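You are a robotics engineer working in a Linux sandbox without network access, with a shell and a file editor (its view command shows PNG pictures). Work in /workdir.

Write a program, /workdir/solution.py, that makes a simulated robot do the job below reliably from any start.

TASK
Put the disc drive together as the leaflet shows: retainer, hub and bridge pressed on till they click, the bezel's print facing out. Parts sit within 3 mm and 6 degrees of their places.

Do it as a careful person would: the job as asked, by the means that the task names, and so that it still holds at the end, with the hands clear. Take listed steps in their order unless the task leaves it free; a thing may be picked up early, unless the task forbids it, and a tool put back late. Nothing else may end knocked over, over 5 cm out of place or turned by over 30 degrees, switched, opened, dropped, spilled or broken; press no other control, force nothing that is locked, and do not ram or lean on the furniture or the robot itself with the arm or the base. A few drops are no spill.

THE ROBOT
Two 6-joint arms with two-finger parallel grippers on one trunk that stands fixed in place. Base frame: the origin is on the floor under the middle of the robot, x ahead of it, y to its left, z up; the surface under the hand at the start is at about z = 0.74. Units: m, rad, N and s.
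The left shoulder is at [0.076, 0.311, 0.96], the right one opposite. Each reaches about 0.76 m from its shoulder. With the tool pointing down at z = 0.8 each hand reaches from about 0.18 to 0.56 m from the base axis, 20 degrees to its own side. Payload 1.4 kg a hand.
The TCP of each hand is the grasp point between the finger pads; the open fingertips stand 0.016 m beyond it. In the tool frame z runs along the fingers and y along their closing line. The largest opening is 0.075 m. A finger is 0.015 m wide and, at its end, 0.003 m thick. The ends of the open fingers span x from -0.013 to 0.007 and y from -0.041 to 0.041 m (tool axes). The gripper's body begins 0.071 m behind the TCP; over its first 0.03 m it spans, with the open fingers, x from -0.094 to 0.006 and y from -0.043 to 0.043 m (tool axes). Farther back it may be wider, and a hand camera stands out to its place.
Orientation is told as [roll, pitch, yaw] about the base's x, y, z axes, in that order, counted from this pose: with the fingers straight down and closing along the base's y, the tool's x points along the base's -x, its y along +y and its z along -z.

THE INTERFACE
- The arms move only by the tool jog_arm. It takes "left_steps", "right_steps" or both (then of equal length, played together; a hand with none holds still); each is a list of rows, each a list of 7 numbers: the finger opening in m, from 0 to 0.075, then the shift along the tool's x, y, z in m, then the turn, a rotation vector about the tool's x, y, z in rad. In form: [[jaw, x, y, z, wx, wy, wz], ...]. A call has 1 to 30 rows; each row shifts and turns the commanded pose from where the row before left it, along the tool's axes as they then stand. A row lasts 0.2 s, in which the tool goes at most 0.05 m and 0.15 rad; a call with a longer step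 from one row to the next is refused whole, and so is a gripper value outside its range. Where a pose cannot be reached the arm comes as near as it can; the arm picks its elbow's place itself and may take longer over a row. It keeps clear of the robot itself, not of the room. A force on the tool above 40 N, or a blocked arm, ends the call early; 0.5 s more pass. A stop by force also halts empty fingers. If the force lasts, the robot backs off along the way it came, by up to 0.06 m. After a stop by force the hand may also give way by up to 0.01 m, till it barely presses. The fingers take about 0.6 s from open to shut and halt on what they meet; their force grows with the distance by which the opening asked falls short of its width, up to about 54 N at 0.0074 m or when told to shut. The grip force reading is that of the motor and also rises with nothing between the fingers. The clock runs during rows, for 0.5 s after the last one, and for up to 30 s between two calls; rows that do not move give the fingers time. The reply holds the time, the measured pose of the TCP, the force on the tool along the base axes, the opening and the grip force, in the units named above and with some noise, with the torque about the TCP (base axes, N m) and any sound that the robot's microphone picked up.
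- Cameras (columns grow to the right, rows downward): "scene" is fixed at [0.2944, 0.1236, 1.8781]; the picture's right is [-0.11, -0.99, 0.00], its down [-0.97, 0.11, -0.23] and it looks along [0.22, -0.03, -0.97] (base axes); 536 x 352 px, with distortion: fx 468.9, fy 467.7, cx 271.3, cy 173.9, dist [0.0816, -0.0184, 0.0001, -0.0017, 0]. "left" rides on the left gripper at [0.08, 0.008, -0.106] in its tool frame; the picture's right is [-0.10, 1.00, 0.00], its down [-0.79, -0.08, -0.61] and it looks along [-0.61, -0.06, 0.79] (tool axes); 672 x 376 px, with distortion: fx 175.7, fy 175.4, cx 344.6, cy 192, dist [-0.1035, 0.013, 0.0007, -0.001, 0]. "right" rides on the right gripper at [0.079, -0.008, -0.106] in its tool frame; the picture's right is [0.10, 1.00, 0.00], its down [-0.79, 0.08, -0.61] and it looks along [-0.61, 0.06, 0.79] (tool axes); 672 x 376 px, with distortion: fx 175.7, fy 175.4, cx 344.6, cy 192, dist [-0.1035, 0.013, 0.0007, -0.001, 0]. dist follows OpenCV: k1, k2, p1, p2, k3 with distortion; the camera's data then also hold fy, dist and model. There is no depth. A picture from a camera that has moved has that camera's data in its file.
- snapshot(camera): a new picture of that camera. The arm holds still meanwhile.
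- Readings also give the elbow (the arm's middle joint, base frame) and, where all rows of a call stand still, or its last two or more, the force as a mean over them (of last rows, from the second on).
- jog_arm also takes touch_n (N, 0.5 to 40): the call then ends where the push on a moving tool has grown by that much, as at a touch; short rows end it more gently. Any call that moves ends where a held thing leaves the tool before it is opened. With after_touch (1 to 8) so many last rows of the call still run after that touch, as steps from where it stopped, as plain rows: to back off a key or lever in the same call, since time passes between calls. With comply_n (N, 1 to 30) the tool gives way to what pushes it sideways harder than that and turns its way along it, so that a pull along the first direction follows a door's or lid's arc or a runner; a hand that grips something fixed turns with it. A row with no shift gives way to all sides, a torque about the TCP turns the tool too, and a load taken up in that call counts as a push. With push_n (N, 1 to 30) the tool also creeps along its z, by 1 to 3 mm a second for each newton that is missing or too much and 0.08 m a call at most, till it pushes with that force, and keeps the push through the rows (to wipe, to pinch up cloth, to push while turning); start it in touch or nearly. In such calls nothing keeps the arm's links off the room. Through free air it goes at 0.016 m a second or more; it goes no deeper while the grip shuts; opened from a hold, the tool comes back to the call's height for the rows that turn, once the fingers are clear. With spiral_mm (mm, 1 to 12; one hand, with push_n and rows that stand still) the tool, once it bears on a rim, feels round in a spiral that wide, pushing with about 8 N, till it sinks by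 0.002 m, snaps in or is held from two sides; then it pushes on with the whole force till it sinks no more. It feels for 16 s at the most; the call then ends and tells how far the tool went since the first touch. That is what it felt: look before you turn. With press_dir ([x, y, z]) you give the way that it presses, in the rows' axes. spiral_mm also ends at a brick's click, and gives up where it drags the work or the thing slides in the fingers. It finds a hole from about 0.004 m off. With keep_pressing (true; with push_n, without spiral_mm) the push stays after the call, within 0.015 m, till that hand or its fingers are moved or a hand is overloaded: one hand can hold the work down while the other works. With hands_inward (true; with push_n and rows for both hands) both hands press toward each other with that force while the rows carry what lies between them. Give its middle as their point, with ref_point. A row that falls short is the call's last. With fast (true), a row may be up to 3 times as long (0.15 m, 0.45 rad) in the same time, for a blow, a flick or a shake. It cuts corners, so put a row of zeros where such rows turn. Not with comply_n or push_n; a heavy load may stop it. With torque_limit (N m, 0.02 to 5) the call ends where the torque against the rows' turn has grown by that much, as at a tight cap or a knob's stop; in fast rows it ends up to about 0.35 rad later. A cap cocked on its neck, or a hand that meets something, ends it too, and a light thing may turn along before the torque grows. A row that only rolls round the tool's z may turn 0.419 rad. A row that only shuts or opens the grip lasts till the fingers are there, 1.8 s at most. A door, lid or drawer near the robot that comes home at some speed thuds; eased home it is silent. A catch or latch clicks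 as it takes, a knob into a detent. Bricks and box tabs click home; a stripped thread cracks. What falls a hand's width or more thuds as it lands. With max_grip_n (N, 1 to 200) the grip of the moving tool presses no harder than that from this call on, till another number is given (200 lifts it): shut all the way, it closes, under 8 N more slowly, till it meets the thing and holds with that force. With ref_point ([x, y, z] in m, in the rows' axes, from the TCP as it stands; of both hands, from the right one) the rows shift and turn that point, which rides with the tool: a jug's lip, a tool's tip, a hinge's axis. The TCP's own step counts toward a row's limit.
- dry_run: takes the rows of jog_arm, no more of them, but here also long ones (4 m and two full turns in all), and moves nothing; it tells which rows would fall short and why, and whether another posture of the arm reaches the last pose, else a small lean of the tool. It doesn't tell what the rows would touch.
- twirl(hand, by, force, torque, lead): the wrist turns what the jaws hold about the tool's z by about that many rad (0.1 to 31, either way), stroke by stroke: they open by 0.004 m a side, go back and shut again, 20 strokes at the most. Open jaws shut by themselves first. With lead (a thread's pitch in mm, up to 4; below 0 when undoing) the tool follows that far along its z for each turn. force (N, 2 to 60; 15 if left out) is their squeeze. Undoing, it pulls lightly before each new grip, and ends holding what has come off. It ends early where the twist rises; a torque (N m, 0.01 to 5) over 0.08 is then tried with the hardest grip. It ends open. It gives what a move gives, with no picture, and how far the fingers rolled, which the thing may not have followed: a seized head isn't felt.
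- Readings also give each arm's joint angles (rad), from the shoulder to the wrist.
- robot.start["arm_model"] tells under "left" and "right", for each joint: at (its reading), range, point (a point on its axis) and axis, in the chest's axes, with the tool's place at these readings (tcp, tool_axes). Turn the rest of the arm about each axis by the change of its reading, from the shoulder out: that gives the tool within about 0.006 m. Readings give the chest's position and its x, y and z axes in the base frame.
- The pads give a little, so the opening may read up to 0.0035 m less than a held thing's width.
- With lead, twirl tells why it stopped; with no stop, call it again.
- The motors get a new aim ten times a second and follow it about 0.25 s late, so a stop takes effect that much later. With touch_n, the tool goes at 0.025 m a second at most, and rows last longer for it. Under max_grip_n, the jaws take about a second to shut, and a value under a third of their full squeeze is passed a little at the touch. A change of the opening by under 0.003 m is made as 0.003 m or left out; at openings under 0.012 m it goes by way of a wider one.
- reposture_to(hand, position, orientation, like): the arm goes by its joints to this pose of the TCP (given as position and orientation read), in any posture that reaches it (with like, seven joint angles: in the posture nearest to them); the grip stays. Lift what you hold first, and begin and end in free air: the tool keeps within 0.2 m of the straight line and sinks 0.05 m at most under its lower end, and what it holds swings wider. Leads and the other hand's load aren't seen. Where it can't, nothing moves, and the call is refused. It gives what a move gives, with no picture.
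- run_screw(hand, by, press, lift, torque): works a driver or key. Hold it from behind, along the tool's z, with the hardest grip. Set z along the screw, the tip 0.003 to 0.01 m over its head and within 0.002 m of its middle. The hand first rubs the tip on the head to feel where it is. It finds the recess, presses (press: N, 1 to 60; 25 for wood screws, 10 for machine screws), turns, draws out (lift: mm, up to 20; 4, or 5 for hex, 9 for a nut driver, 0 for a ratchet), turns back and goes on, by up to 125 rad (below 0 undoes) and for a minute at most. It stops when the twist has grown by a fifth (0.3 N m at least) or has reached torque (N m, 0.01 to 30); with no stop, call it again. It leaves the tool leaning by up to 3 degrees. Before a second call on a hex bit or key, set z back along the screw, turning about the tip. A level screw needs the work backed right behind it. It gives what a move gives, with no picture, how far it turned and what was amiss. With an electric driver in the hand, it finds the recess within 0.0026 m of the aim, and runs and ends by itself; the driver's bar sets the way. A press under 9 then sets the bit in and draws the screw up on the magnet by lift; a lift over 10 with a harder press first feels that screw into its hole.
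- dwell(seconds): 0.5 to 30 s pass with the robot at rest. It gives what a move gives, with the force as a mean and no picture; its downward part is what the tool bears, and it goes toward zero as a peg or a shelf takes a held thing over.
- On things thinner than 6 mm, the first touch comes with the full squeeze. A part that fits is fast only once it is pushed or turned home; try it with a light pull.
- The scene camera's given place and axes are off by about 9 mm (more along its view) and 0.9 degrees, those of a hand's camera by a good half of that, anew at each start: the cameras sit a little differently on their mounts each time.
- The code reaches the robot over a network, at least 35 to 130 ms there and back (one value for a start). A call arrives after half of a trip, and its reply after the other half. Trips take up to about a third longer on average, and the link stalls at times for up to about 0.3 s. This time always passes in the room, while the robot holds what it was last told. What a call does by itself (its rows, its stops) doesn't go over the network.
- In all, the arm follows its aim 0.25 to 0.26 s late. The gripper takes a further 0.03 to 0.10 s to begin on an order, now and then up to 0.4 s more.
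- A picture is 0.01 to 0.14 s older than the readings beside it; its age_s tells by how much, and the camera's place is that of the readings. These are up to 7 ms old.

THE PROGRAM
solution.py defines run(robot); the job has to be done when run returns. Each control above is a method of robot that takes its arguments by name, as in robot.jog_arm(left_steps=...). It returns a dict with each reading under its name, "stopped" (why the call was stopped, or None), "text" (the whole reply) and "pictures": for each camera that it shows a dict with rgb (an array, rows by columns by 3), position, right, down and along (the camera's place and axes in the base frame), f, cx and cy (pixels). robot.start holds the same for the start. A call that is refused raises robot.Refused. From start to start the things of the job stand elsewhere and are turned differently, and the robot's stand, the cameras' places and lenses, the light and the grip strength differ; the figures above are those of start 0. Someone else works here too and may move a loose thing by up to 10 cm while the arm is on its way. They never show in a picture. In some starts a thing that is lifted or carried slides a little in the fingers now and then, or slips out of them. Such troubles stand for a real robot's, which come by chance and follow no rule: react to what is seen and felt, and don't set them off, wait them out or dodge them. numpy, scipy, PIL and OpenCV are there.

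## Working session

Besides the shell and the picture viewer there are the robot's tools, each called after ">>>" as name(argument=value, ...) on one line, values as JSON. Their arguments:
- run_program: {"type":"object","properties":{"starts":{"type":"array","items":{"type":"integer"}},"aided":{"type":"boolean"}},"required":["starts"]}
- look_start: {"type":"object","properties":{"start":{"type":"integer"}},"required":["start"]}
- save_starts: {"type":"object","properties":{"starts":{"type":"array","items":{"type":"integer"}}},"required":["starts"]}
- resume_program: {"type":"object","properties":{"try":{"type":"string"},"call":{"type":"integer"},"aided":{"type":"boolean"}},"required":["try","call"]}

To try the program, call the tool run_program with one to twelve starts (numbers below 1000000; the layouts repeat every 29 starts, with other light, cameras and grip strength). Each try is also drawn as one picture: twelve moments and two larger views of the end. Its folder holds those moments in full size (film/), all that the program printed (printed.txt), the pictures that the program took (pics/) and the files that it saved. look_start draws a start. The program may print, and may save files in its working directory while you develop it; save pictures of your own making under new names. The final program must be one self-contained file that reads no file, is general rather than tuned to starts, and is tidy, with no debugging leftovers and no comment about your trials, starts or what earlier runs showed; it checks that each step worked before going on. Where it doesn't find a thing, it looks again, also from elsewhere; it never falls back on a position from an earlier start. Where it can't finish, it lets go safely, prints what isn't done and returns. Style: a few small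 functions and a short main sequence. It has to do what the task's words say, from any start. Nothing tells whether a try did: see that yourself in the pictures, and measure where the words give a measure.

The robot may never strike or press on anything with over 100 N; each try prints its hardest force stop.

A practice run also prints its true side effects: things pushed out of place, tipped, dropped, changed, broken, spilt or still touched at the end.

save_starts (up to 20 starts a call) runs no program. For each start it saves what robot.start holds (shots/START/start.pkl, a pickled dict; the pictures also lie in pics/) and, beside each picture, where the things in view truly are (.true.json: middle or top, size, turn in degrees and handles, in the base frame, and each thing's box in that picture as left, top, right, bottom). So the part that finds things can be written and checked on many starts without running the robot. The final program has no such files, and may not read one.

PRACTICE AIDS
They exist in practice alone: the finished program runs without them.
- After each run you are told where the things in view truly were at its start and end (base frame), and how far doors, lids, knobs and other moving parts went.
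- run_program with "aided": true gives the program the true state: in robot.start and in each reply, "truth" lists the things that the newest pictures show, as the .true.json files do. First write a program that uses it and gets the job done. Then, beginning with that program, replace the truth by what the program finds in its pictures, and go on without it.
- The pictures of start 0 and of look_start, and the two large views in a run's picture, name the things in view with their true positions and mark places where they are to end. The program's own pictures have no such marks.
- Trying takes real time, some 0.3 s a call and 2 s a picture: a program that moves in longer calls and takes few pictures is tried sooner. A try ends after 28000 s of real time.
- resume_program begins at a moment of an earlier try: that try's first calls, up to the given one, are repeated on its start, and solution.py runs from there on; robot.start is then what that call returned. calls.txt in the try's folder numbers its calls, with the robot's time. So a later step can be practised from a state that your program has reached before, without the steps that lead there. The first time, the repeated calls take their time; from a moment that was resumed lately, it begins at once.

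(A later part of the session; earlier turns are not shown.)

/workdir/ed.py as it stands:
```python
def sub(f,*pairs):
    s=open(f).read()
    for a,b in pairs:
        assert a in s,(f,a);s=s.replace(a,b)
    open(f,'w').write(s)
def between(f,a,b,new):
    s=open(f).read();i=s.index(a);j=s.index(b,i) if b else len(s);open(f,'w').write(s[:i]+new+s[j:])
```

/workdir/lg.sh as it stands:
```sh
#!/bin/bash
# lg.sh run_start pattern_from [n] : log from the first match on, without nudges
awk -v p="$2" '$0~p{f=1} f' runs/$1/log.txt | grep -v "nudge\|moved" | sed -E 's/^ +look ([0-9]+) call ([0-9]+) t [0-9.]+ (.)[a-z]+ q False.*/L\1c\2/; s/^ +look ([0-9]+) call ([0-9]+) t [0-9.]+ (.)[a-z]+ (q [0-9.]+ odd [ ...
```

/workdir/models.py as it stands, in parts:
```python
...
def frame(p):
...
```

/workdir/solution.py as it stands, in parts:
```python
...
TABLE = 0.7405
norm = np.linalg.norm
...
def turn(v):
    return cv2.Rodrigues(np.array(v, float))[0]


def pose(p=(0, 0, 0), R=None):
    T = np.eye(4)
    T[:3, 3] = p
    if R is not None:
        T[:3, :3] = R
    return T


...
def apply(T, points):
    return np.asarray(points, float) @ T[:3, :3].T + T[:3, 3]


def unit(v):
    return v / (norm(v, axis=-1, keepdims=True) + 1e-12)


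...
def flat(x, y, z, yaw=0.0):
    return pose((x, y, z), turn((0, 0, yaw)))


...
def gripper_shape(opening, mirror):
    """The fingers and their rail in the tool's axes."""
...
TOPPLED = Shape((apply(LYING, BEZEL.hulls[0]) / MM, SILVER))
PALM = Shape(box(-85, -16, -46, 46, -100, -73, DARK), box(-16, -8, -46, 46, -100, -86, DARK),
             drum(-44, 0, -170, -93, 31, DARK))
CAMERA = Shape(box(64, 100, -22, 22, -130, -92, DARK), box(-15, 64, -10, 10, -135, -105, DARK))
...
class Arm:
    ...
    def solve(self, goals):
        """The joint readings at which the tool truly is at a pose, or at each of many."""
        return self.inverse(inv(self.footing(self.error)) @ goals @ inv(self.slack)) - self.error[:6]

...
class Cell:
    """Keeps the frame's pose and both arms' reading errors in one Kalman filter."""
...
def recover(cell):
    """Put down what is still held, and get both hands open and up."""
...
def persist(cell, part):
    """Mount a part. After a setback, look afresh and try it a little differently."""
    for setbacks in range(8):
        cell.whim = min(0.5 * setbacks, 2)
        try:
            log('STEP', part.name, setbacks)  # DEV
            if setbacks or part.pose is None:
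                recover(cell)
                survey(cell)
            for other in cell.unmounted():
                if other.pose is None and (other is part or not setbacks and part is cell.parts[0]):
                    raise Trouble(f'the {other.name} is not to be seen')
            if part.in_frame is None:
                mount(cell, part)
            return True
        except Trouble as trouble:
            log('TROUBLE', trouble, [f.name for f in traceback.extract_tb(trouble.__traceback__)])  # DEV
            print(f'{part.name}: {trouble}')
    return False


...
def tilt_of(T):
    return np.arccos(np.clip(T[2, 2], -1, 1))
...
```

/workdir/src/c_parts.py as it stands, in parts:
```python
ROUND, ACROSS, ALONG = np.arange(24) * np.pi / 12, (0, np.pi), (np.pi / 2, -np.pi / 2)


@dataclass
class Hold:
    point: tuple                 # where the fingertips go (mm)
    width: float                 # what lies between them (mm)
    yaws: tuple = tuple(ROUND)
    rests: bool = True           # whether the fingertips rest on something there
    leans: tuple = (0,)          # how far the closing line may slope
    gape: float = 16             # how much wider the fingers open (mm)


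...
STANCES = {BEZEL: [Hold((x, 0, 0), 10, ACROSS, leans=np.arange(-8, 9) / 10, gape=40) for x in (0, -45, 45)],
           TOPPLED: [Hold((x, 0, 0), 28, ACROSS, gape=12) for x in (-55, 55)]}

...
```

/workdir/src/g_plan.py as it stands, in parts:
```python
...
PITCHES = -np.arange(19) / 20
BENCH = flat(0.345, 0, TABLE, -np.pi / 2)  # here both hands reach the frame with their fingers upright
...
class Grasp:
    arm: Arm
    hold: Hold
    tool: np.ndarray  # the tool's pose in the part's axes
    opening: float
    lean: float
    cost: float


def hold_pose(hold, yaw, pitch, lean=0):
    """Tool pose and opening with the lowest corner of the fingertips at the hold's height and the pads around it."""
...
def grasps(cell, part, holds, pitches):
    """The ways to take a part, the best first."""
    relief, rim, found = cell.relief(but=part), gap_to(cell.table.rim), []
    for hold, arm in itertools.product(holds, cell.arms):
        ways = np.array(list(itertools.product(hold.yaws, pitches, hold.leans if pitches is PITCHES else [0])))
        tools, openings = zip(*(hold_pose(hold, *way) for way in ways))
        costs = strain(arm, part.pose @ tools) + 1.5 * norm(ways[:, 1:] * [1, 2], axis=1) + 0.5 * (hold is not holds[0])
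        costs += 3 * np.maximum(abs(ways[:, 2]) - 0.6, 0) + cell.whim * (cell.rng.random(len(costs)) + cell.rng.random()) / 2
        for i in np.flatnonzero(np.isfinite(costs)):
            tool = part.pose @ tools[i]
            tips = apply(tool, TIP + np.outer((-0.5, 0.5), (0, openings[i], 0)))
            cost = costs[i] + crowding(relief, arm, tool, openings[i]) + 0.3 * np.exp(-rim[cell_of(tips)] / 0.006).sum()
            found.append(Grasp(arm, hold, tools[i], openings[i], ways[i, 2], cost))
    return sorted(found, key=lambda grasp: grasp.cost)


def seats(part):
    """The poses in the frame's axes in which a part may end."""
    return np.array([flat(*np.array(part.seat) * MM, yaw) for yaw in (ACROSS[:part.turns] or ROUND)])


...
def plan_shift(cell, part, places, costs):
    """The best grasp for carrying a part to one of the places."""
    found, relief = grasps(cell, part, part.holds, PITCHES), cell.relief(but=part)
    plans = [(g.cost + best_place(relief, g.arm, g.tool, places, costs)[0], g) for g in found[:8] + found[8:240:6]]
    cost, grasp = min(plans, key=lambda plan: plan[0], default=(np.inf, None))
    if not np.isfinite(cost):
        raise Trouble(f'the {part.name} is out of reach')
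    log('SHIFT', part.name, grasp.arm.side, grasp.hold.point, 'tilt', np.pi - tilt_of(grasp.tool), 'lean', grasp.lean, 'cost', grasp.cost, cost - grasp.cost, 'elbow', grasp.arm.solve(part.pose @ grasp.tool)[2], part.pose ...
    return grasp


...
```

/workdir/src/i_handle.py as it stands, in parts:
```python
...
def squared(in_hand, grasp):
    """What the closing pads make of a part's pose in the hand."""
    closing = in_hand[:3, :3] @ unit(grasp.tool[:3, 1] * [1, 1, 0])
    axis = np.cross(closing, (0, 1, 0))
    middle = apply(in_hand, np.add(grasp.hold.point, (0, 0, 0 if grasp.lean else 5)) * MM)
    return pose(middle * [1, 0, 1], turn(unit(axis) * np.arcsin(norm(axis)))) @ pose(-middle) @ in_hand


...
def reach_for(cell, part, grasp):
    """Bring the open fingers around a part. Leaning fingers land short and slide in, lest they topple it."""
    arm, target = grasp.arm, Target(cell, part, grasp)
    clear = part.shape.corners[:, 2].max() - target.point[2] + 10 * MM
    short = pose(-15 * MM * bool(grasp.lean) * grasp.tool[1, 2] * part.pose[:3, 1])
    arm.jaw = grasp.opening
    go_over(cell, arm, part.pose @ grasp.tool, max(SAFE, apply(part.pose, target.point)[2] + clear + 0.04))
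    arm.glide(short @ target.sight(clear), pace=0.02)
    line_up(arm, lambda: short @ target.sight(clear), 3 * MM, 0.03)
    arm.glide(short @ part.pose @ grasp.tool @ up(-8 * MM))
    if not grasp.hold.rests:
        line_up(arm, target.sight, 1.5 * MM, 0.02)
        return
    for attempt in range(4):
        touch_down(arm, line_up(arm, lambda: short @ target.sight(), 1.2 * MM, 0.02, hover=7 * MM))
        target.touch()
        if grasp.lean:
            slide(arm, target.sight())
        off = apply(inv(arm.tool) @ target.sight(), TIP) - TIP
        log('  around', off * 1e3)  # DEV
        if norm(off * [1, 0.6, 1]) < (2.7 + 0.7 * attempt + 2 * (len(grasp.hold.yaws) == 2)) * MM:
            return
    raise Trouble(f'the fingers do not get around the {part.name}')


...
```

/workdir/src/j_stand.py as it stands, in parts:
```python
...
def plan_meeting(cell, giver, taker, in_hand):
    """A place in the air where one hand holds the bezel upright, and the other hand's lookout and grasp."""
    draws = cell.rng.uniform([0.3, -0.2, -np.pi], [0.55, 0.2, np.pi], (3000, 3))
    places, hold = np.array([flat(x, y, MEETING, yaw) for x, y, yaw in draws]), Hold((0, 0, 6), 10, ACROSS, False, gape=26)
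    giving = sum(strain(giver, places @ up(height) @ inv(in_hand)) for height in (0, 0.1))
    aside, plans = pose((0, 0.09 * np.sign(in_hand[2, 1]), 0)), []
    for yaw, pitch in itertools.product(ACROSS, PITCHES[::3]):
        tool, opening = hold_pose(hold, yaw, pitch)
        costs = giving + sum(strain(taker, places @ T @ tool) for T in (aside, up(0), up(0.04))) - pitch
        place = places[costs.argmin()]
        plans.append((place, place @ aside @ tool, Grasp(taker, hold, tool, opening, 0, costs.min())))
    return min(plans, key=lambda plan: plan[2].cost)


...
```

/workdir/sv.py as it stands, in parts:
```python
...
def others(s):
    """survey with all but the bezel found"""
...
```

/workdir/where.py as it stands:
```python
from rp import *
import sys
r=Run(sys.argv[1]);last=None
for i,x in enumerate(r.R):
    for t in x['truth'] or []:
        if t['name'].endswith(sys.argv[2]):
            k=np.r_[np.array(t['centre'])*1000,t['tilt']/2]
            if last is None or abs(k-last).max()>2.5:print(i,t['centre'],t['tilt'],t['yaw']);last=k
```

View /workdir/v/b.png

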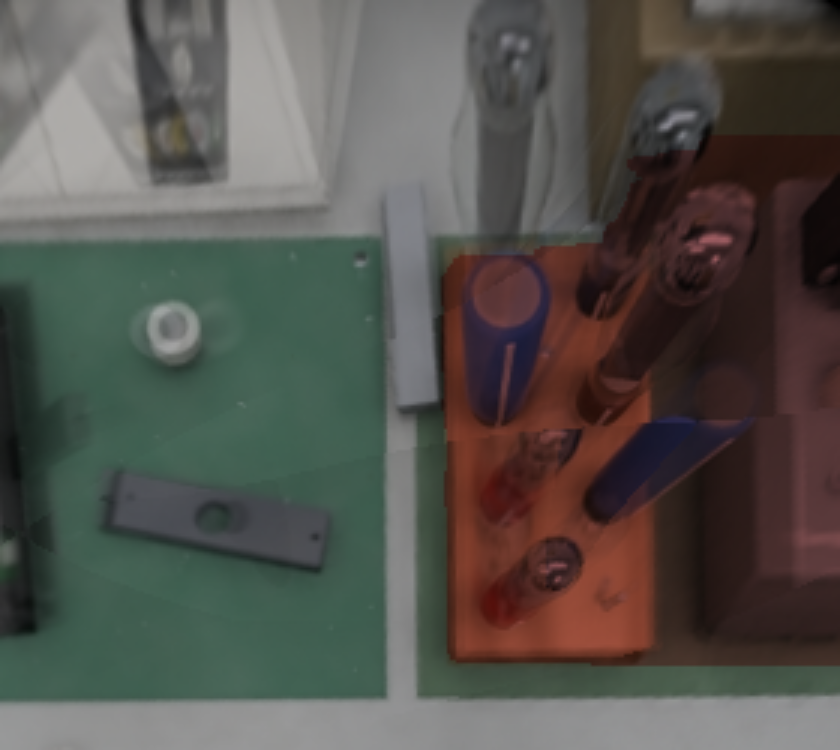

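```bash
cd /workdir && python3 - <<'E'
import ed
ed.sub('src/c_parts.py',("Hold((x, 0, 0), 28, ACROSS, gape=12) for x in (-55, 55)","Hold((x, 0, 0), 28, ASKEW, gape=22) for x in (-50, 50)"),
("(np.pi / 2, -np.pi / 2)\n","(np.pi / 2, -np.pi / 2)\nASKEW = np.add.outer(ACROSS, (0, -0.2, 0.2, -0.4, 0.4)).ravel()\n"))
ed.sub('src/g_plan.py',("    lean: float\n    cost: float\n","    cost: float\n    lean: float = 0\n    skew: float = 0\n"),
("""            found.append(Grasp(arm, hold, tools[i], openings[i], ways[i, 2], cost))""",
"""            skew = np.arctan(np.tan(ways[i, 0])) * (hold.yaws is ASKEW)
            found.append(Grasp(arm, hold, tools[i], openings[i], cost + 3 * abs(skew), ways[i, 2], skew))"""),
("'lean', grasp.lean,","'lean', grasp.lean, grasp.skew,"))
ed.sub('src/j_stand.py',("opening, 0, costs.min())","opening, costs.min())"))
ed.sub('src/i_handle.py',("in_hand[:3, :3] @ unit(grasp.tool","in_hand[:3, :3] @ turn((0, 0, -grasp.skew)) @ unit(grasp.tool"),("2 * (len(grasp.hold.yaws) == 2)","2 * (grasp.hold.yaws is not ROUND)"))
ed.sub('src/c_parts.py',("yaws: tuple = tuple(ROUND)","yaws: tuple = ROUND"),("np.arange(24) * np.pi / 12,","tuple(np.arange(24) * np.pi / 12),"))
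E
cat > exp/e8.py <<'E'
@recorded
def run(robot):
    cell = Cell(robot, robot.start)
    print(persist(cell, cell.parts[-1]))
    recover(cell)
E
./build.sh; cat > t.py <<'E'
from sv import *
for s in 82,111:
    c,V,t=others(s);p=c.parts[-1];p.shape,p.holds=TOPPLED,STANCES[TOPPLED];p.pose=flat(*t['centre'][:2],TABLE,np.radians(t['yaw']))
    for o in c.parts[:-1]:o.in_frame=seats(o)[0]
    c.frame.pose=BENCH
    G=grasps(c,p,p.holds,PITCHES)
    for g in G[:8]:
        P=apply(p.pose@g.tool,np.r_[gripper_shape(g.opening,-1).skin,PALM.skin,CAMERA.skin])
        d=[np.maximum(norm(P[:,:2]-xy,axis=1)-r,P[:,2]-top).min()*1e3 for xy,r,top in(((.646,-.331),.022,.861),((.582,-.331),.0175,.835))]
        print(g.arm.side,g.hold.point,np.array([np.pi-tilt_of(g.tool),g.skew,g.cost]),g.arm.solve(p.pose@g.tool),np.array(d))
E
python3 t.py; ./build.sh exp/e8.py && sed -i 's/for setbacks in range(8)/for setbacks in range(3)/' solution.py
```

```text
right (50, 0, 0) [ 0.8  -0.2  10.39] [0.08 1.31 0.8  0.3  1.75 0.16] [-5.93 33.81]
right (50, 0, 0) [ 0.85 -0.2  10.71] [0.09 1.26 0.93 0.17 1.76 0.16] [-5.97 31.7 ]
right (50, 0, 0) [ 0.85 -0.4  10.79] [0.12 1.31 0.83 0.27 1.93 0.32] [ 3.21 37.07]
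right (50, 0, 0) [ 0.9  -0.4  10.95] [0.13 1.27 0.94 0.15 1.95 0.31] [ 3.25 35.28]
right (50, 0, 0) [ 0.9  -0.2  11.18] [0.09 1.23 1.04 0.05 1.76 0.15] [-5.95 28.22]
right (50, 0, 0) [ 0.8   0.   11.21] [0.05 1.29 0.83 0.28 1.58 0.  ] [-14.8    9.14]
right (50, 0, 0) [ 0.85  0.   11.61] [0.05 1.25 0.96 0.15 1.58 0.  ] [-14.88   9.14]
right (50, 0, 0) [ 0.9   0.   12.17] [0.05 1.22 1.06 0.03 1.58 0.  ] [-16.42   9.14]
right (50, 0, 0) [ 0.8  -0.2  11.03] [0.08 1.3  0.81 0.3  1.75 0.16] [-5.93 33.81]
right (50, 0, 0) [ 0.85 -0.2  11.44] [0.08 1.26 0.94 0.17 1.76 0.16] [-5.97 31.7 ]
right (50, 0, 0) [ 0.85 -0.4  11.73] [0.12 1.3  0.84 0.27 1.93 0.32] [ 3.21 37.07]
right (50, 0, 0) [ 0.8  0.  11.8] [ 0.05  1.29  0.84  0.27  1.58 -0.  ] [-14.8    9.14]
right (50, 0, 0) [ 0.9  -0.4  11.86] [0.12 1.26 0.95 0.14 1.95 0.31] [ 3.25 35.28]
right (50, 0, 0) [ 0.9  -0.2  12.11] [0.09 1.22 1.05 0.05 1.77 0.15] [-5.95 28.22]
right (50, 0, 0) [ 0.85  0.   12.3 ] [ 0.05  1.24  0.97  0.14  1.58 -0.  ] [-14.88   9.14]
right (50, 0, 0) [ 0.9   0.   12.94] [ 0.05  1.21  1.07  0.02  1.58 -0.  ] [-16.42   9.14]
```

>>> run_program(starts=[24,53,82,111], aided=true)

```text
start 24: the program ran to its end; ended at 385 s after 324 calls; force stops 0; side effects: none; picture: runs/029_start24/film.png
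truly, at the start (base frame, m): drive frame middle [0.545, 0.057, 0.768], turned -85.0 degrees; orange damper middle [0.378, 0.105, 0.745], turned -105.0 degrees; orange damper middle [0.337, 0.184, 0.745], turned -177.0 degrees; blue damper middle [0.438, 0.187, 0.747], turned -164.0 degrees; blue damper middle [0.325, 0.055, 0.745], turned -28.0 degrees; white gear middle [0.351, -0.042, 0.747], turned 57.0 degrees; yellow gear middle [0.329, -0.127, 0.747], turned 139.0 degrees; grey gear middle [0.331, -0.211, 0.747], turned -9.0 degrees; laser deck middle [0.612, 0.268, 0.752], turned -5.0 degrees; white disc clamp middle [0.631, -0.123, 0.75], turned 82.0 degrees; front bezel middle [0.657, -0.277, 0.746], turned 4.0 degrees; red gear retainer middle [0.536, 0.175, 0.747], turned 46.0 degrees; black spindle hub middle [0.392, 0.254, 0.747], turned -44.0 degrees; clamp bridge middle [0.517, -0.146, 0.745], turned -101.0 degrees; small red valve middle [0.454, -0.331, 0.784], turned -82.0 degrees; small red valve middle [0.518, -0.331, 0.784], turned -102.0 degrees
truly, at the end (base frame, m): drive frame middle [0.339, 0.007, 0.768], turned -91.0 degrees; orange damper middle [0.378, 0.105, 0.745], turned -105.0 degrees; orange damper middle [0.337, 0.184, 0.745], turned -177.0 degrees; blue damper middle [0.438, 0.187, 0.747], turned -164.0 degrees; blue damper middle [0.434, -0.16, 0.747], turned -49.0 degrees; white gear middle [0.293, 0.257, 0.747], turned 169.0 degrees; yellow gear middle [0.329, -0.127, 0.747], turned 139.0 degrees; grey gear middle [0.331, -0.211, 0.747], turned -9.0 degrees; laser deck middle [0.612, 0.268, 0.752], turned -5.0 degrees; white disc clamp middle [0.631, -0.123, 0.75], turned 82.0 degrees; front bezel middle [0.242, 0.009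, 0.758], turned -91.0 degrees; red gear retainer middle [0.536, 0.175, 0.747], turned 46.0 degrees; black spindle hub middle [0.392, 0.254, 0.747], turned -44.0 degrees; clamp bridge middle [0.517, -0.146, 0.745], turned -101.0 degrees; small red valve middle [0.454, -0.331, 0.784], turned -82.0 degrees; blue can capacitor middle [0.518, -0.395, 0.79], turned -72.0 degrees
bezel: out of reach
True

start 53: the program ran to its end; ended at 403 s after 314 calls; force stops 1, the hardest at 40 N; side effects: amp out1 tipped; amp out1 was pushed out of place; picture: runs/029_start53/film.png
truly, at the start (base frame, m): drive frame middle [0.545, 0.057, 0.768], turned -85.0 degrees; orange damper middle [0.378, 0.105, 0.745], turned -105.0 degrees; orange damper middle [0.337, 0.184, 0.745], turned -177.0 degrees; blue damper middle [0.438, 0.187, 0.747], turned -164.0 degrees; blue damper middle [0.325, 0.054, 0.745], turned -28.0 degrees; white gear middle [0.351, -0.042, 0.747], turned 57.0 degrees; yellow gear middle [0.328, -0.127, 0.747], turned 139.0 degrees; grey gear middle [0.331, -0.211, 0.747], turned -9.0 degrees; laser deck middle [0.612, 0.267, 0.752], turned -5.0 degrees; white disc clamp middle [0.631, -0.123, 0.75], turned 82.0 degrees; front bezel middle [0.657, -0.277, 0.746], turned 4.0 degrees; red gear retainer middle [0.536, 0.174, 0.747], turned 46.0 degrees; black spindle hub middle [0.392, 0.254, 0.747], turned -44.0 degrees; clamp bridge middle [0.517, -0.146, 0.745], turned -101.0 degrees; small red valve middle [0.454, -0.331, 0.784], turned -82.0 degrees; blue can capacitor middle [0.518, -0.395, 0.79], turned -72.0 degrees
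truly, at the end (base frame, m): drive frame middle [0.339, 0.006, 0.768], turned -91.0 degrees; orange damper middle [0.378, 0.105, 0.745], turned -105.0 degrees; orange damper middle [0.337, 0.184, 0.745], turned -177.0 degrees; blue damper middle [0.438, 0.187, 0.747], turned -164.0 degrees; blue damper middle [0.433, -0.151, 0.747], turned -11.0 degrees; white gear middle [0.294, 0.261, 0.747], turned 168.0 degrees; yellow gear middle [0.328, -0.127, 0.747], turned 139.0 degrees; grey gear middle [0.331, -0.211, 0.747], turned -9.0 degrees; laser deck middle [0.612, 0.267, 0.752], turned -5.0 degrees; white disc clamp middle [0.631, -0.123, 0.75], turned 82.0 degrees; front bezel middle [0.657, -0.277, 0.746], turned 4.0 degrees; black spindle hub middle [0.392, 0.254, 0.747], turned -44.0 degrees; clamp bridge middle [0.517, -0.146, 0.745], turned -101.0 degrees; blue can capacitor middle [0.582, -0.331, 0.79], turned -84.0 degrees; tall black valve middle [0.646, -0.395, 0.795], turned -106.0 degrees; big brown valve middle [0.703, -0.356, 0.767], turned -130.0 degrees
bezel: the hand does not settle
bezel: stopped in row 10 (right hand): the force on the tool passed its limit at 40 N (the readings are from after the stop); the commanded pose is now the measured one
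bezel: the bezel is not where it was
False

start 82: the program ran to its end; ended at 330 s after 293 calls; force stops 0; side effects: none; picture: runs/029_start82/film.png
truly, at the start (base frame, m): drive frame middle [0.545, 0.057, 0.768], turned -85.0 degrees; orange damper middle [0.378, 0.105, 0.745], turned -105.0 degrees; orange damper middle [0.337, 0.184, 0.745], turned -177.0 degrees; blue damper middle [0.438, 0.187, 0.747], turned -164.0 degrees; blue damper middle [0.325, 0.055, 0.745], turned -28.0 degrees; white gear middle [0.351, -0.042, 0.747], turned 57.0 degrees; yellow gear middle [0.329, -0.127, 0.747], turned 139.0 degrees; grey gear middle [0.331, -0.211, 0.747], turned -9.0 degrees; laser deck middle [0.612, 0.268, 0.752], turned -5.0 degrees; white disc clamp middle [0.631, -0.123, 0.75], turned 82.0 degrees; front bezel middle [0.657, -0.277, 0.746], turned 4.0 degrees; red gear retainer middle [0.536, 0.175, 0.747], turned 46.0 degrees; black spindle hub middle [0.392, 0.254, 0.747], turned -44.0 degrees; clamp bridge middle [0.517, -0.146, 0.745], turned -101.0 degrees; small red valve middle [0.454, -0.331, 0.784], turned -82.0 degrees; blue can capacitor middle [0.518, -0.395, 0.79], turned -72.0 degrees
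truly, at the end (base frame, m): drive frame middle [0.337, 0.009, 0.768], turned -91.0 degrees; orange damper middle [0.378, 0.105, 0.745], turned -105.0 degrees; orange damper middle [0.337, 0.184, 0.745], turned -177.0 degrees; blue damper middle [0.438, 0.187, 0.747], turned -164.0 degrees; blue damper middle [0.432, -0.185, 0.747], turned -82.0 degrees; white gear middle [0.289, 0.254, 0.747], turned 167.0 degrees; yellow gear middle [0.329, -0.127, 0.747], turned 139.0 degrees; grey gear middle [0.331, -0.211, 0.747], turned -9.0 degrees; laser deck middle [0.612, 0.268, 0.752], turned -5.0 degrees; white disc clamp middle [0.631, -0.123, 0.75], turned 82.0 degrees; front bezel middle [0.24, 0.011, 0.758], turned -90.0 degrees; red gear retainer middle [0.536, 0.175, 0.747], turned 46.0 degrees; black spindle hub middle [0.392, 0.254, 0.747], turned -44.0 degrees; clamp bridge middle [0.517, -0.146, 0.745], turned -101.0 degrees; small red valve middle [0.454, -0.331, 0.784], turned -82.0 degrees; blue can capacitor middle [0.518, -0.395, 0.79], turned -72.0 degrees
True

start 111: the program ran to its end; ended at 405 s after 326 calls; force stops 0; side effects: none; picture: runs/029_start111/film.png
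truly, at the start (base frame, m): drive frame middle [0.545, 0.057, 0.768], turned -85.0 degrees; orange damper middle [0.378, 0.105, 0.745], turned -105.0 degrees; orange damper middle [0.337, 0.184, 0.745], turned -177.0 degrees; blue damper middle [0.438, 0.187, 0.747], turned -164.0 degrees; blue damper middle [0.325, 0.055, 0.745], turned -28.0 degrees; white gear middle [0.351, -0.042, 0.747], turned 57.0 degrees; yellow gear middle [0.329, -0.127, 0.747], turned 139.0 degrees; grey gear middle [0.331, -0.211, 0.747], turned -9.0 degrees; laser deck middle [0.612, 0.268, 0.752], turned -5.0 degrees; white disc clamp middle [0.631, -0.123, 0.75], turned 82.0 degrees; front bezel middle [0.657, -0.277, 0.746], turned 4.0 degrees; red gear retainer middle [0.536, 0.175, 0.747], turned 46.0 degrees; black spindle hub middle [0.392, 0.254, 0.747], turned -44.0 degrees; clamp bridge middle [0.517, -0.146, 0.745], turned -101.0 degrees; small red valve middle [0.454, -0.331, 0.784], turned -82.0 degrees; blue can capacitor middle [0.518, -0.395, 0.79], turned -72.0 degrees
truly, at the end (base frame, m): drive frame middle [0.339, 0.005, 0.768], turned -91.0 degrees; orange damper middle [0.378, 0.105, 0.745], turned -105.0 degrees; orange damper middle [0.337, 0.184, 0.745], turned -177.0 degrees; blue damper middle [0.438, 0.187, 0.747], turned -164.0 degrees; blue damper middle [0.431, -0.185, 0.747], turned -59.0 degrees; white gear middle [0.306, 0.252, 0.747], turned 37.0 degrees; yellow gear middle [0.329, -0.127, 0.747], turned 139.0 degrees; grey gear middle [0.331, -0.211, 0.747], turned -9.0 degrees; laser deck middle [0.612, 0.268, 0.752], turned -5.0 degrees; white disc clamp middle [0.631, -0.123, 0.75], turned 82.0 degrees; front bezel middle [0.242,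 0.007, 0.758], turned -91.0 degrees; red gear retainer middle [0.536, 0.175, 0.747], turned 46.0 degrees; black spindle hub middle [0.392, 0.254, 0.747], turned -44.0 degrees; clamp bridge middle [0.517, -0.146, 0.745], turned -101.0 degrees; small red valve middle [0.454, -0.331, 0.784], turned -82.0 degrees; blue can capacitor middle [0.518, -0.395, 0.79], turned -72.0 degrees
bezel: out of reach
True
```

```bash
cd /workdir; for s in 24 53 82 111; do echo == $s; ./lg.sh 029_start$s "SHIFT bezel" 1000 900 | grep -E "SHIFT|gripped|PRESENT|TROUBLE|hold|around|PART" | awk '/PART/{exit}1' | sed "s/'//g" | cut -c1-250; done; python3 where.py 029_start82 bezel | head -12; python3 where.py 029_start53 "brown valve" | head -4
```

```text
== 24
SHIFT bezel right (50, 0, 0) tilt 0.8 lean 0.0 -0.2 cost 10.109 3.1 elbow 0.7 [ 0.6 -0.2]
 around [-4.0 0.8 5.4]
 around [-1.3 -2.2 2.5]
 gripped 27.0 28 at [ 39.3 -0. -18.4 ] [0.0 0.0 0.2]
L45c194L46c195PRESENT 0.596 [0.3 0.1] 2.758 0.612 [ -6.4 -1.2 -0.9 90. -33.2 18.7] [ 1.6 0. -0.2 -2.3] [(np.float64(3.7), 0.4), (np.float64(1.9), -0.13), (np.float64(8.6), 0.04)]
 gripped 8.7 10 at [ 0.3 0. 30.4] [ 0.0 -1.1 -0.0]
TROUBLE out of reach [persist, mount, shift, stand_up, glide]
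L50c221 hold 0.062 [ 0.3 0.5 -0.0 11.4 -0.5 2.7] hole [0. 0.] err [10. -2.9 12.4] true-seat [-198.6 241.6 50. ] tilt 57
== 53
SHIFT bezel right (50, 0, 0) tilt 0.8 lean 0.0 -0.2 cost 9.679 3.163 elbow 0.742 [ 0.6 -0.2]
 around [ 13.3 -2.2 -10.9]
TROUBLE the hand does not settle [persist, mount, shift, take, reach_for, line_up]
SHIFT bezel right (50, 0, 0) tilt 0.8 lean 0.0 0.0 cost 10.727 2.955 elbow 0.747 [ 0.6 -0.2]
TROUBLE stopped in row 10 (right hand): the force on the tool passed its limit at 40 N (the readings are from after the stop); the commanded pose is now the measured one [persist, mount, shift, take, reach_for, glide, follow, play]
SHIFT bezel right (50, 0, 0) tilt 0.8 lean 0.0 -0.2 cost 10.2 3.464 elbow 0.7 [ 0.6 -0.2]
TROUBLE the bezel is not where it was [persist, mount, shift, take, reach_for, sight]
== 82
SHIFT bezel right (50, 0, 0) tilt 0.8 lean 0.0 -0.2 cost 9.811 3.379 elbow 0.792 [ 0.6 -0.2]
 around [-4.5 -0.5 5.8]
 around [-2.0 0.4 2.6]
 gripped 28.1 28 at [ 38.5 -0. -18.4] [ 0.7 -2.3 1. ]
L46c203L47c204PRESENT 0.613 [0.3 0.1] 2.758 0.593 [ -6.5 -0.1 0.3 -15.1 27.0 26.2] [ 2.1 0. -0.4 -3. ] [(np.float64(4.2), 0.41), (np.float64(2.4), -0.07), (np.float64(10.7), 0.04)]
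 gripped 9.4 10 at [ 0.4 0. 22.9] [0.0 0.0 0. ]
L52c239 hold 0.265 [ 1.1 0.0 0.1 -6.2 -2.6 3.6] hole [0. 0.] err [-2.1 -0.7 0.9] true-seat [-201.6 243.5 108. ] tilt 1
== 111
SHIFT bezel right (50, 0, 0) tilt 0.8 lean 0.0 -0.2 cost 9.849 3.625 elbow 0.7 [ 0.6 -0.2]
 around [-2.5 -0.2 3.7]
 gripped 28.1 28 at [ 38.2 -0. -17.1] [ 0.0 -2.7 0.8]
L45c194L46c195PRESENT 0.567 [0.3 0.1] 2.758 0.5 [-1.9 -3.6 6.0 4.6 51.9 60.5] [ 1.8 0. -0.3 -1.6] [(np.float64(3.9), 0.4), (np.float64(2.2), -0.13), (np.float64(6.9), 0.04)]
 gripped 8.6 10 at [-1.1 -0. 29.7] [-0.5 -1.2 -0. ]
TROUBLE out of reach [persist, mount, shift, stand_up, glide]
 hold 0.218 [ 0. -0. 0. -0. -0. -0.] hole [0. 0.] err [ 3.1 -0.1 10. ] true-seat [-192.5 239.7 48. ] tilt 24
0 [0.657, -0.277, 0.746] 85 4.0
46 [0.369, 0.166, 0.874] 3 158.0
48 [0.363, 0.169, 0.874] 2 156.0
52 [0.487, 0.208, 0.866] 1 -86.0
53 [0.485, 0.21, 0.755] 0 -86.0
58 [0.239, 0.013, 0.833] 0 -91.0
59 [0.239, 0.012, 0.783] 1 -90.0
60 [0.242, 0.007, 0.783] 3 -90.0
61 [0.24, 0.011, 0.771] 1 -90.0
63 [0.24, 0.011, 0.759] 1 -90.0
10 [0.646, -0.331, 0.803] 0 -78.0
32 [0.65, -0.335, 0.805] 6 -78.0
36 [0.646, -0.338, 0.805] 7 -79.0
68 [0.646, -0.332, 0.803] 0 -79.0
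```

```bash
cd /workdir && wc -l src/*.py && cat src/j_stand.py && cat src/g_plan.py
```

```text
   73 src/a_geo.py
  224 src/b_vis.py
  101 src/c_models.py
   65 src/c_parts.py
  192 src/d_arm.py
   83 src/e_table.py
   95 src/f_cell.py
  122 src/g_plan.py
  108 src/h_move.py
  190 src/i_handle.py
  166 src/j_find.py
   54 src/j_stand.py
   97 src/k_job.py
 1570 total
# ---------------------------------------------------------------- standing a toppled bezel up

MEETING = TABLE + 0.12
FLIPS = [np.diag([x, y, x * y, 1.0]) for x in (1, -1) for y in (1, -1)]


def plan_meeting(cell, giver, taker, in_hand):
    """A place in the air where one hand holds the bezel upright, and the other hand's lookout and grasp."""
    draws = cell.rng.uniform([0.3, -0.2, -np.pi], [0.55, 0.2, np.pi], (3000, 3))
    places, hold = np.array([flat(x, y, MEETING, yaw) for x, y, yaw in draws]), Hold((0, 0, 6), 10, ACROSS, False, gape=26)
    giving = sum(strain(giver, places @ up(height) @ inv(in_hand)) for height in (0, 0.1))
    aside, plans = pose((0, 0.09 * np.sign(in_hand[2, 1]), 0)), []
    for yaw, pitch in itertools.product(ACROSS, PITCHES[::3]):
        tool, opening = hold_pose(hold, yaw, pitch)
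        costs = giving + sum(strain(taker, places @ T @ tool) for T in (aside, up(0), up(0.04))) - pitch
        place = places[costs.argmin()]
        plans.append((place, place @ aside @ tool, Grasp(taker, hold, tool, opening, costs.min())))
    return min(plans, key=lambda plan: plan[2].cost)


def present(cell, giver, taker, in_hand):
    """Hold the bezel up before the other hand's camera; returns that hand's grasp and how the bezel is flipped."""
    place, lookout, grasp = plan_meeting(cell, giver, taker, in_hand)
    for arm, tool in (giver, place @ inv(in_hand)), (taker, lookout):
        go_over(cell, arm, tool, HIGH + 0.03)
        arm.glide(tool)
    view, own = cell.look(taker), cell.look(giver)
    T, quality, _ = locate(view, BEZEL, place, spread(12, 12, 0.05, 0.05), tries=12)
    blue_mark.seen = []  # DEV
    votes = [blue_mark([view], T @ flip, []) + blue_mark([own], giver.tool @ in_hand @ flip, []) for flip in FLIPS]
    log('PRESENT', grasp.cost, place[:2, 3], yaw_of(place), quality, unstep(inv(place) @ T) * 1e3, np.array(votes), blue_mark.seen)  # DEV
    if quality < 0.25 or max(votes) <= 0:
        raise Trouble('the print on the bezel is not to be seen')
    giver.glide(place @ inv(T) @ giver.tool)
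    return place, grasp, FLIPS[np.argmax(votes)]


def stand_up(cell, giver):
    """Roll the bezel upright in the air and hand it over; returns the arm that holds it then."""
    part, taker = giver.held, next(arm for arm in cell.arms if arm is not giver)
    giver.held, in_hand = replace(part), part.in_hand @ LYING
    part.shape, part.holds, part.pose = BEZEL, STANCES[BEZEL], None
    for _ in range(3):
        place, grasp, flip = present(cell, giver, taker, in_hand)
        if flip is FLIPS[0]:
            part.pose = place
            take(cell, part, grasp)
            giver.held = None
            giver.grip(0.05)
            giver.glide(giver.tool @ up(-0.05))
            park(taker)
            return taker
        in_hand = in_hand @ flip
    raise Trouble('the bezel does not come upright')
# ---------------------------------------------------------------- choosing grasps and places

PITCHES = -np.arange(19) / 20
BENCH = flat(0.345, 0, TABLE, -np.pi / 2)  # here both hands reach the frame with their fingers upright


@dataclass(eq=False)
class Grasp:
    arm: Arm
    hold: Hold
    tool: np.ndarray  # the tool's pose in the part's axes
    opening: float
    cost: float
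    lean: float = 0
    skew: float = 0


def hold_pose(hold, yaw, pitch, lean=0):
    """Tool pose and opening with the lowest corner of the fingertips at the hold's height and the pads around it."""
    x = (8 * min(1, -pitch / 0.5) - 1.5) * MM
    tool = up((5.3 * MM - x) * np.sin(-pitch)) @ pose(R=turn((0, pitch, 0)) @ DOWN) @ pose((-x, 0, -TIP[2]))
    opening = min((hold.width + hold.gape) * MM, WIDE)
    slope = pose((0, 12 * MM * np.sin(lean), (opening / 2 + 3 * MM) * abs(np.sin(lean))), turn((lean, 0, 0)))
    return flat(*np.array(hold.point) * MM, yaw) @ slope @ tool, opening


def strain(arm, tools):
    """How awkward each tool pose is: near the joints' limits, the trunk or the table."""
    q = arm.solve(tools)
    margin = np.minimum(arm.margin(q), arm.margin(arm.solve(up(0.03) @ tools)))
    camera, rail = (tools @ [0.085, 0, -0.112, 1]).T, (tools @ [-0.08, 0, -0.085, 1]).T
    excess = [0.15 - margin, (1.2 - q[:, ELBOW]) / 2, 6 * (0.75 - q[:, ELBOW]), q[:, ELBOW] - 2.45,
              10 * (0.21 - np.minimum(camera[0], rail[0])), 10 * (TABLE + 0.035 - camera[2])]
    cost = 4 * np.maximum(excess, 0).sum(0) + 0.15 * abs(q[:, 5])
    return np.where((margin > 0.02) & (camera[2] > TABLE + 0.015), cost, np.inf)


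def crowding(relief, arm, tool, opening, floor=0):
    """How near the hand comes to things, leaving out what is well below some floor."""
    points = np.maximum(apply(tool, hand_points(opening, arm.mirror)), (-1, -1, floor))
    near = np.exp(-relief.clearance(points) / 0.004)
    return 3 * near.max() + 30 * near.mean()


def grasps(cell, part, holds, pitches):
    """The ways to take a part, the best first."""
    relief, rim, found = cell.relief(but=part), gap_to(cell.table.rim), []
    for hold, arm in itertools.product(holds, cell.arms):
        ways = np.array(list(itertools.product(hold.yaws, pitches, hold.leans if pitches is PITCHES else [0])))
        tools, openings = zip(*(hold_pose(hold, *way) for way in ways))
        costs = strain(arm, part.pose @ tools) + 1.5 * norm(ways[:, 1:] * [1, 2], axis=1) + 0.5 * (hold is not holds[0])
        costs += 3 * np.maximum(abs(ways[:, 2]) - 0.6, 0) + cell.whim * (cell.rng.random(len(costs)) + cell.rng.random()) / 2
        for i in np.flatnonzero(np.isfinite(costs)):
            tool = part.pose @ tools[i]
            tips = apply(tool, TIP + np.outer((-0.5, 0.5), (0, openings[i], 0)))
            cost = costs[i] + crowding(relief, arm, tool, openings[i]) + 0.3 * np.exp(-rim[cell_of(tips)] / 0.006).sum()
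            skew = np.arctan(np.tan(ways[i, 0])) * (hold.yaws is ASKEW)
            found.append(Grasp(arm, hold, tools[i], openings[i], cost + 3 * abs(skew), ways[i, 2], skew))
    return sorted(found, key=lambda grasp: grasp.cost)


def seats(part):
    """The poses in the frame's axes in which a part may end."""
    return np.array([flat(*np.array(part.seat) * MM, yaw) for yaw in (ACROSS[:part.turns] or ROUND)])


def seating_costs(relief, frame, part, arm, tool):
    """How awkward each seat is for a hand that holds the part like this."""
    tools = frame @ seats(part) @ tool
    floor, opening = apply(tools[0], TIP)[2] + 12 * MM, (part.holds[0].width + 10) * MM
    tight = np.array([crowding(relief, arm, tool, opening, floor) for tool in tools])
    return 2 * strain(arm, tools) + 2 * (tight - tight.min())


def plan_seating(cell, part):
    """Cost, grasp and seat of the best way to carry a part straight to its seat with the fingers nearly upright."""
    relief, plans = cell.relief(but=part), [(np.inf, None, None)]
    for pitch in PITCHES[:5]:
        found = grasps(cell, part, part.holds[:1], [pitch])
        for arm in cell.arms:
            for grasp in [g for g in found if g.arm is arm][:2 if part.turns else 1]:
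                costs = seating_costs(relief, cell.frame.pose, part, arm, grasp.tool)
                plans.append((grasp.cost + costs.min(), grasp, seats(part)[costs.argmin()]))
    return min(plans, key=lambda plan: plan[0])


def free_places(cell, part):
    """Poses on the table with room around them, and how unhandy each is for seating the part later."""
    draws = cell.rng.uniform([0.26, -0.4, -np.pi], [0.55, 0.4, np.pi], (6000, 3))
    places, relief = np.array([flat(x, y, TABLE, yaw) for x, y, yaw in draws]), Relief([*cell.scene(), (FRAME, BENCH)])
    room = np.minimum(cell.table.room(), relief.gaps[..., 0])
    room = np.array([room[cell_of(apply(place, part.shape.skin[:300]))].min() for place in places])
    places, room, handy = places[room > 0.008], room[room > 0.008], np.inf
    for arm, yaw in itertools.product(cell.arms, part.holds[0].yaws[::1 if part.turns else 4]):
        tool = hold_pose(part.holds[0], yaw, 0)[0]
        handy = np.minimum(handy, strain(arm, places @ tool) + seating_costs(relief, BENCH, part, arm, tool).min())
    return places, np.minimum(handy, 4 + 10 * abs(places[:, 1, 3])) + 8 * np.exp(-room / 0.01)


def best_place(relief, arm, tool, places, costs):
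    """Cost and pose of the best of some places to put a part that is held like this."""
    costs = costs + strain(arm, places @ tool)
    options = [(costs[i] + crowding(relief, arm, places[i] @ tool, 0.05), places[i]) for i in np.argsort(costs)[:12]]
    return min(options, key=lambda option: option[0], default=(np.inf, None))


def plan_shift(cell, part, places, costs):
    """The best grasp for carrying a part to one of the places."""
    found, relief = grasps(cell, part, part.holds, PITCHES), cell.relief(but=part)
    plans = [(g.cost + best_place(relief, g.arm, g.tool, places, costs)[0], g) for g in found[:8] + found[8:240:6]]
    cost, grasp = min(plans, key=lambda plan: plan[0], default=(np.inf, None))
    if not np.isfinite(cost):
        raise Trouble(f'the {part.name} is out of reach')
    log('SHIFT', part.name, grasp.arm.side, grasp.hold.point, 'tilt', np.pi - tilt_of(grasp.tool), 'lean', grasp.lean, grasp.skew, 'cost', grasp.cost, cost - grasp.cost, 'elbow', grasp.arm.solve(part.pose @ grasp.tool)[2], part.pose[:2, 3])  # DEV
    return grasp


def in_the_way(cell, part, grasp):
    """The loose parts that the hand would touch."""
    hand = apply(part.pose @ grasp.tool, hand_points(grasp.opening, grasp.arm.mirror))
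    return [other for other in cell.loose()
            if other is not part and Relief([(other.shape, other.pose)]).clearance(hand).min() < 2 * MM]
```

```bash
cd /workdir && cat src/k_job.py && cat exp/e8.py && cat t.py
```

```text
# ---------------------------------------------------------------- the job

def shift(cell, part):
    """Carry the frame to the bench or a part to a handy place; what is in the hand's way goes first."""
    places = (np.array([BENCH]), np.zeros(1)) if part is cell.frame else free_places(cell, part)
    grasp = plan_shift(cell, part, *places)
    for part in in_the_way(cell, part, grasp)[:1]:
        places = free_places(cell, part)
        grasp = plan_shift(cell, part, *places)
    take(cell, part, grasp)
    if part.shape is TOPPLED:
        return put_down(cell, stand_up(cell, grasp.arm), *free_places(cell, part))
    put_down(cell, grasp.arm, *places)
    if part is cell.frame:
        cell.frame_moved(6)
        if not cell.look(grasp.arm, track=True).quality:
            raise Trouble('the frame is not where it was put')


def on_bench(part):
    return (abs(apply(inv(BENCH) @ part.pose, part.shape.points)[:, :2]) < [0.095, 0.127]).all(1).any()


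def mount(cell, part):
    """Bring the frame and the part within easy reach if they are not, then seat the part."""
    shifts = 0
    for _ in range(20):
        off = unstep(inv(BENCH) @ cell.frame.pose)
        if norm(off[:2]) > 0.03 or abs(off[5]) > 0.2:
            shift(cell, next(filter(on_bench, cell.loose()), cell.frame))
            continue
        cost, grasp, seat = plan_seating(cell, part)
        if cost > 2 + cell.whim + shifts:
            shift(cell, part)
            shifts += 1
            continue
        log('PART', part.name, cost, grasp.arm.side, np.pi - tilt_of(grasp.tool))  # DEV
        take(cell, part, grasp)
        seat_part(cell, grasp.arm, seat)
        let_go(cell, grasp.arm, 10 * MM)
        return check_seat(cell, grasp.arm, part, seat)
    raise Trouble(f'the {part.name} cannot be brought to its seat')


def check_seat(cell, arm, part, seat):
    """A part counts as mounted once it is seen on its seat with the hand off."""
    cell.jostle()
    view = cell.look(arm, track=True)
    goal = cell.frame.pose @ seat
    T, score = examine(view, part.shape, goal, part.spread(1.5, 0.5, 0.02, 0.02), cell.scene(but=part))
    log('DONE', part.name, view.quality, score, unstep(inv(goal) @ T) * 1e3, versus(cell, view, part, goal))  # DEV
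    if score < 0.08 or norm((T - goal)[:3, 3]) > (3.5 if view.quality else 7) * MM:
        raise Trouble(f'the {part.name} is not on its seat')
    part.in_frame = seat


def recover(cell):
    """Put down what is still held, and get both hands open and up."""
    for arm in cell.arms:
        if arm.held and arm.width > 4 * MM:
            with contextlib.suppress(Trouble):
                put_down(cell, arm, *free_places(cell, arm.held))
        if arm.held or apply(arm.tool, TIP)[2] < SAFE - 0.01:
            let_go(cell, arm, 16 * MM * (arm.jaw == 0))


def persist(cell, part):
    """Mount a part. After a setback, look afresh and try it a little differently."""
    for setbacks in range(8):
        cell.whim = min(0.5 * setbacks, 2)
        try:
            log('STEP', part.name, setbacks)  # DEV
            if setbacks or part.pose is None:
                recover(cell)
                survey(cell)
            for other in cell.unmounted():
                if other.pose is None and (other is part or not setbacks and part is cell.parts[0]):
                    raise Trouble(f'the {other.name} is not to be seen')
            if part.in_frame is None:
                mount(cell, part)
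            return True
        except Trouble as trouble:
            log('TROUBLE', trouble, [f.name for f in traceback.extract_tb(trouble.__traceback__)])  # DEV
            print(f'{part.name}: {trouble}')
    return False


def run(robot):
    cell = Cell(robot, robot.start)
    for part in cell.parts:
        if not persist(cell, part):
            print('Not done:', ', '.join(part.name for part in cell.unmounted()))
            break
    with contextlib.suppress(Trouble):
        recover(cell)
        for arm in cell.arms:
            park(arm)
@recorded
def run(robot):
    cell = Cell(robot, robot.start)
    print(persist(cell, cell.parts[-1]))
    recover(cell)
from sv import *
for s in 82,111:
    c,V,t=others(s);p=c.parts[-1];p.shape,p.holds=TOPPLED,STANCES[TOPPLED];p.pose=flat(*t['centre'][:2],TABLE,np.radians(t['yaw']))
    for o in c.parts[:-1]:o.in_frame=seats(o)[0]
    c.frame.pose=BENCH
    G=grasps(c,p,p.holds,PITCHES)
    for g in G[:8]:
        P=apply(p.pose@g.tool,np.r_[gripper_shape(g.opening,-1).skin,PALM.skin,CAMERA.skin])
        d=[np.maximum(norm(P[:,:2]-xy,axis=1)-r,P[:,2]-top).min()*1e3 for xy,r,top in(((.646,-.331),.022,.861),((.582,-.331),.0175,.835))]
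        print(g.arm.side,g.hold.point,np.array([np.pi-tilt_of(g.tool),g.skew,g.cost]),g.arm.solve(p.pose@g.tool),np.array(d))
```

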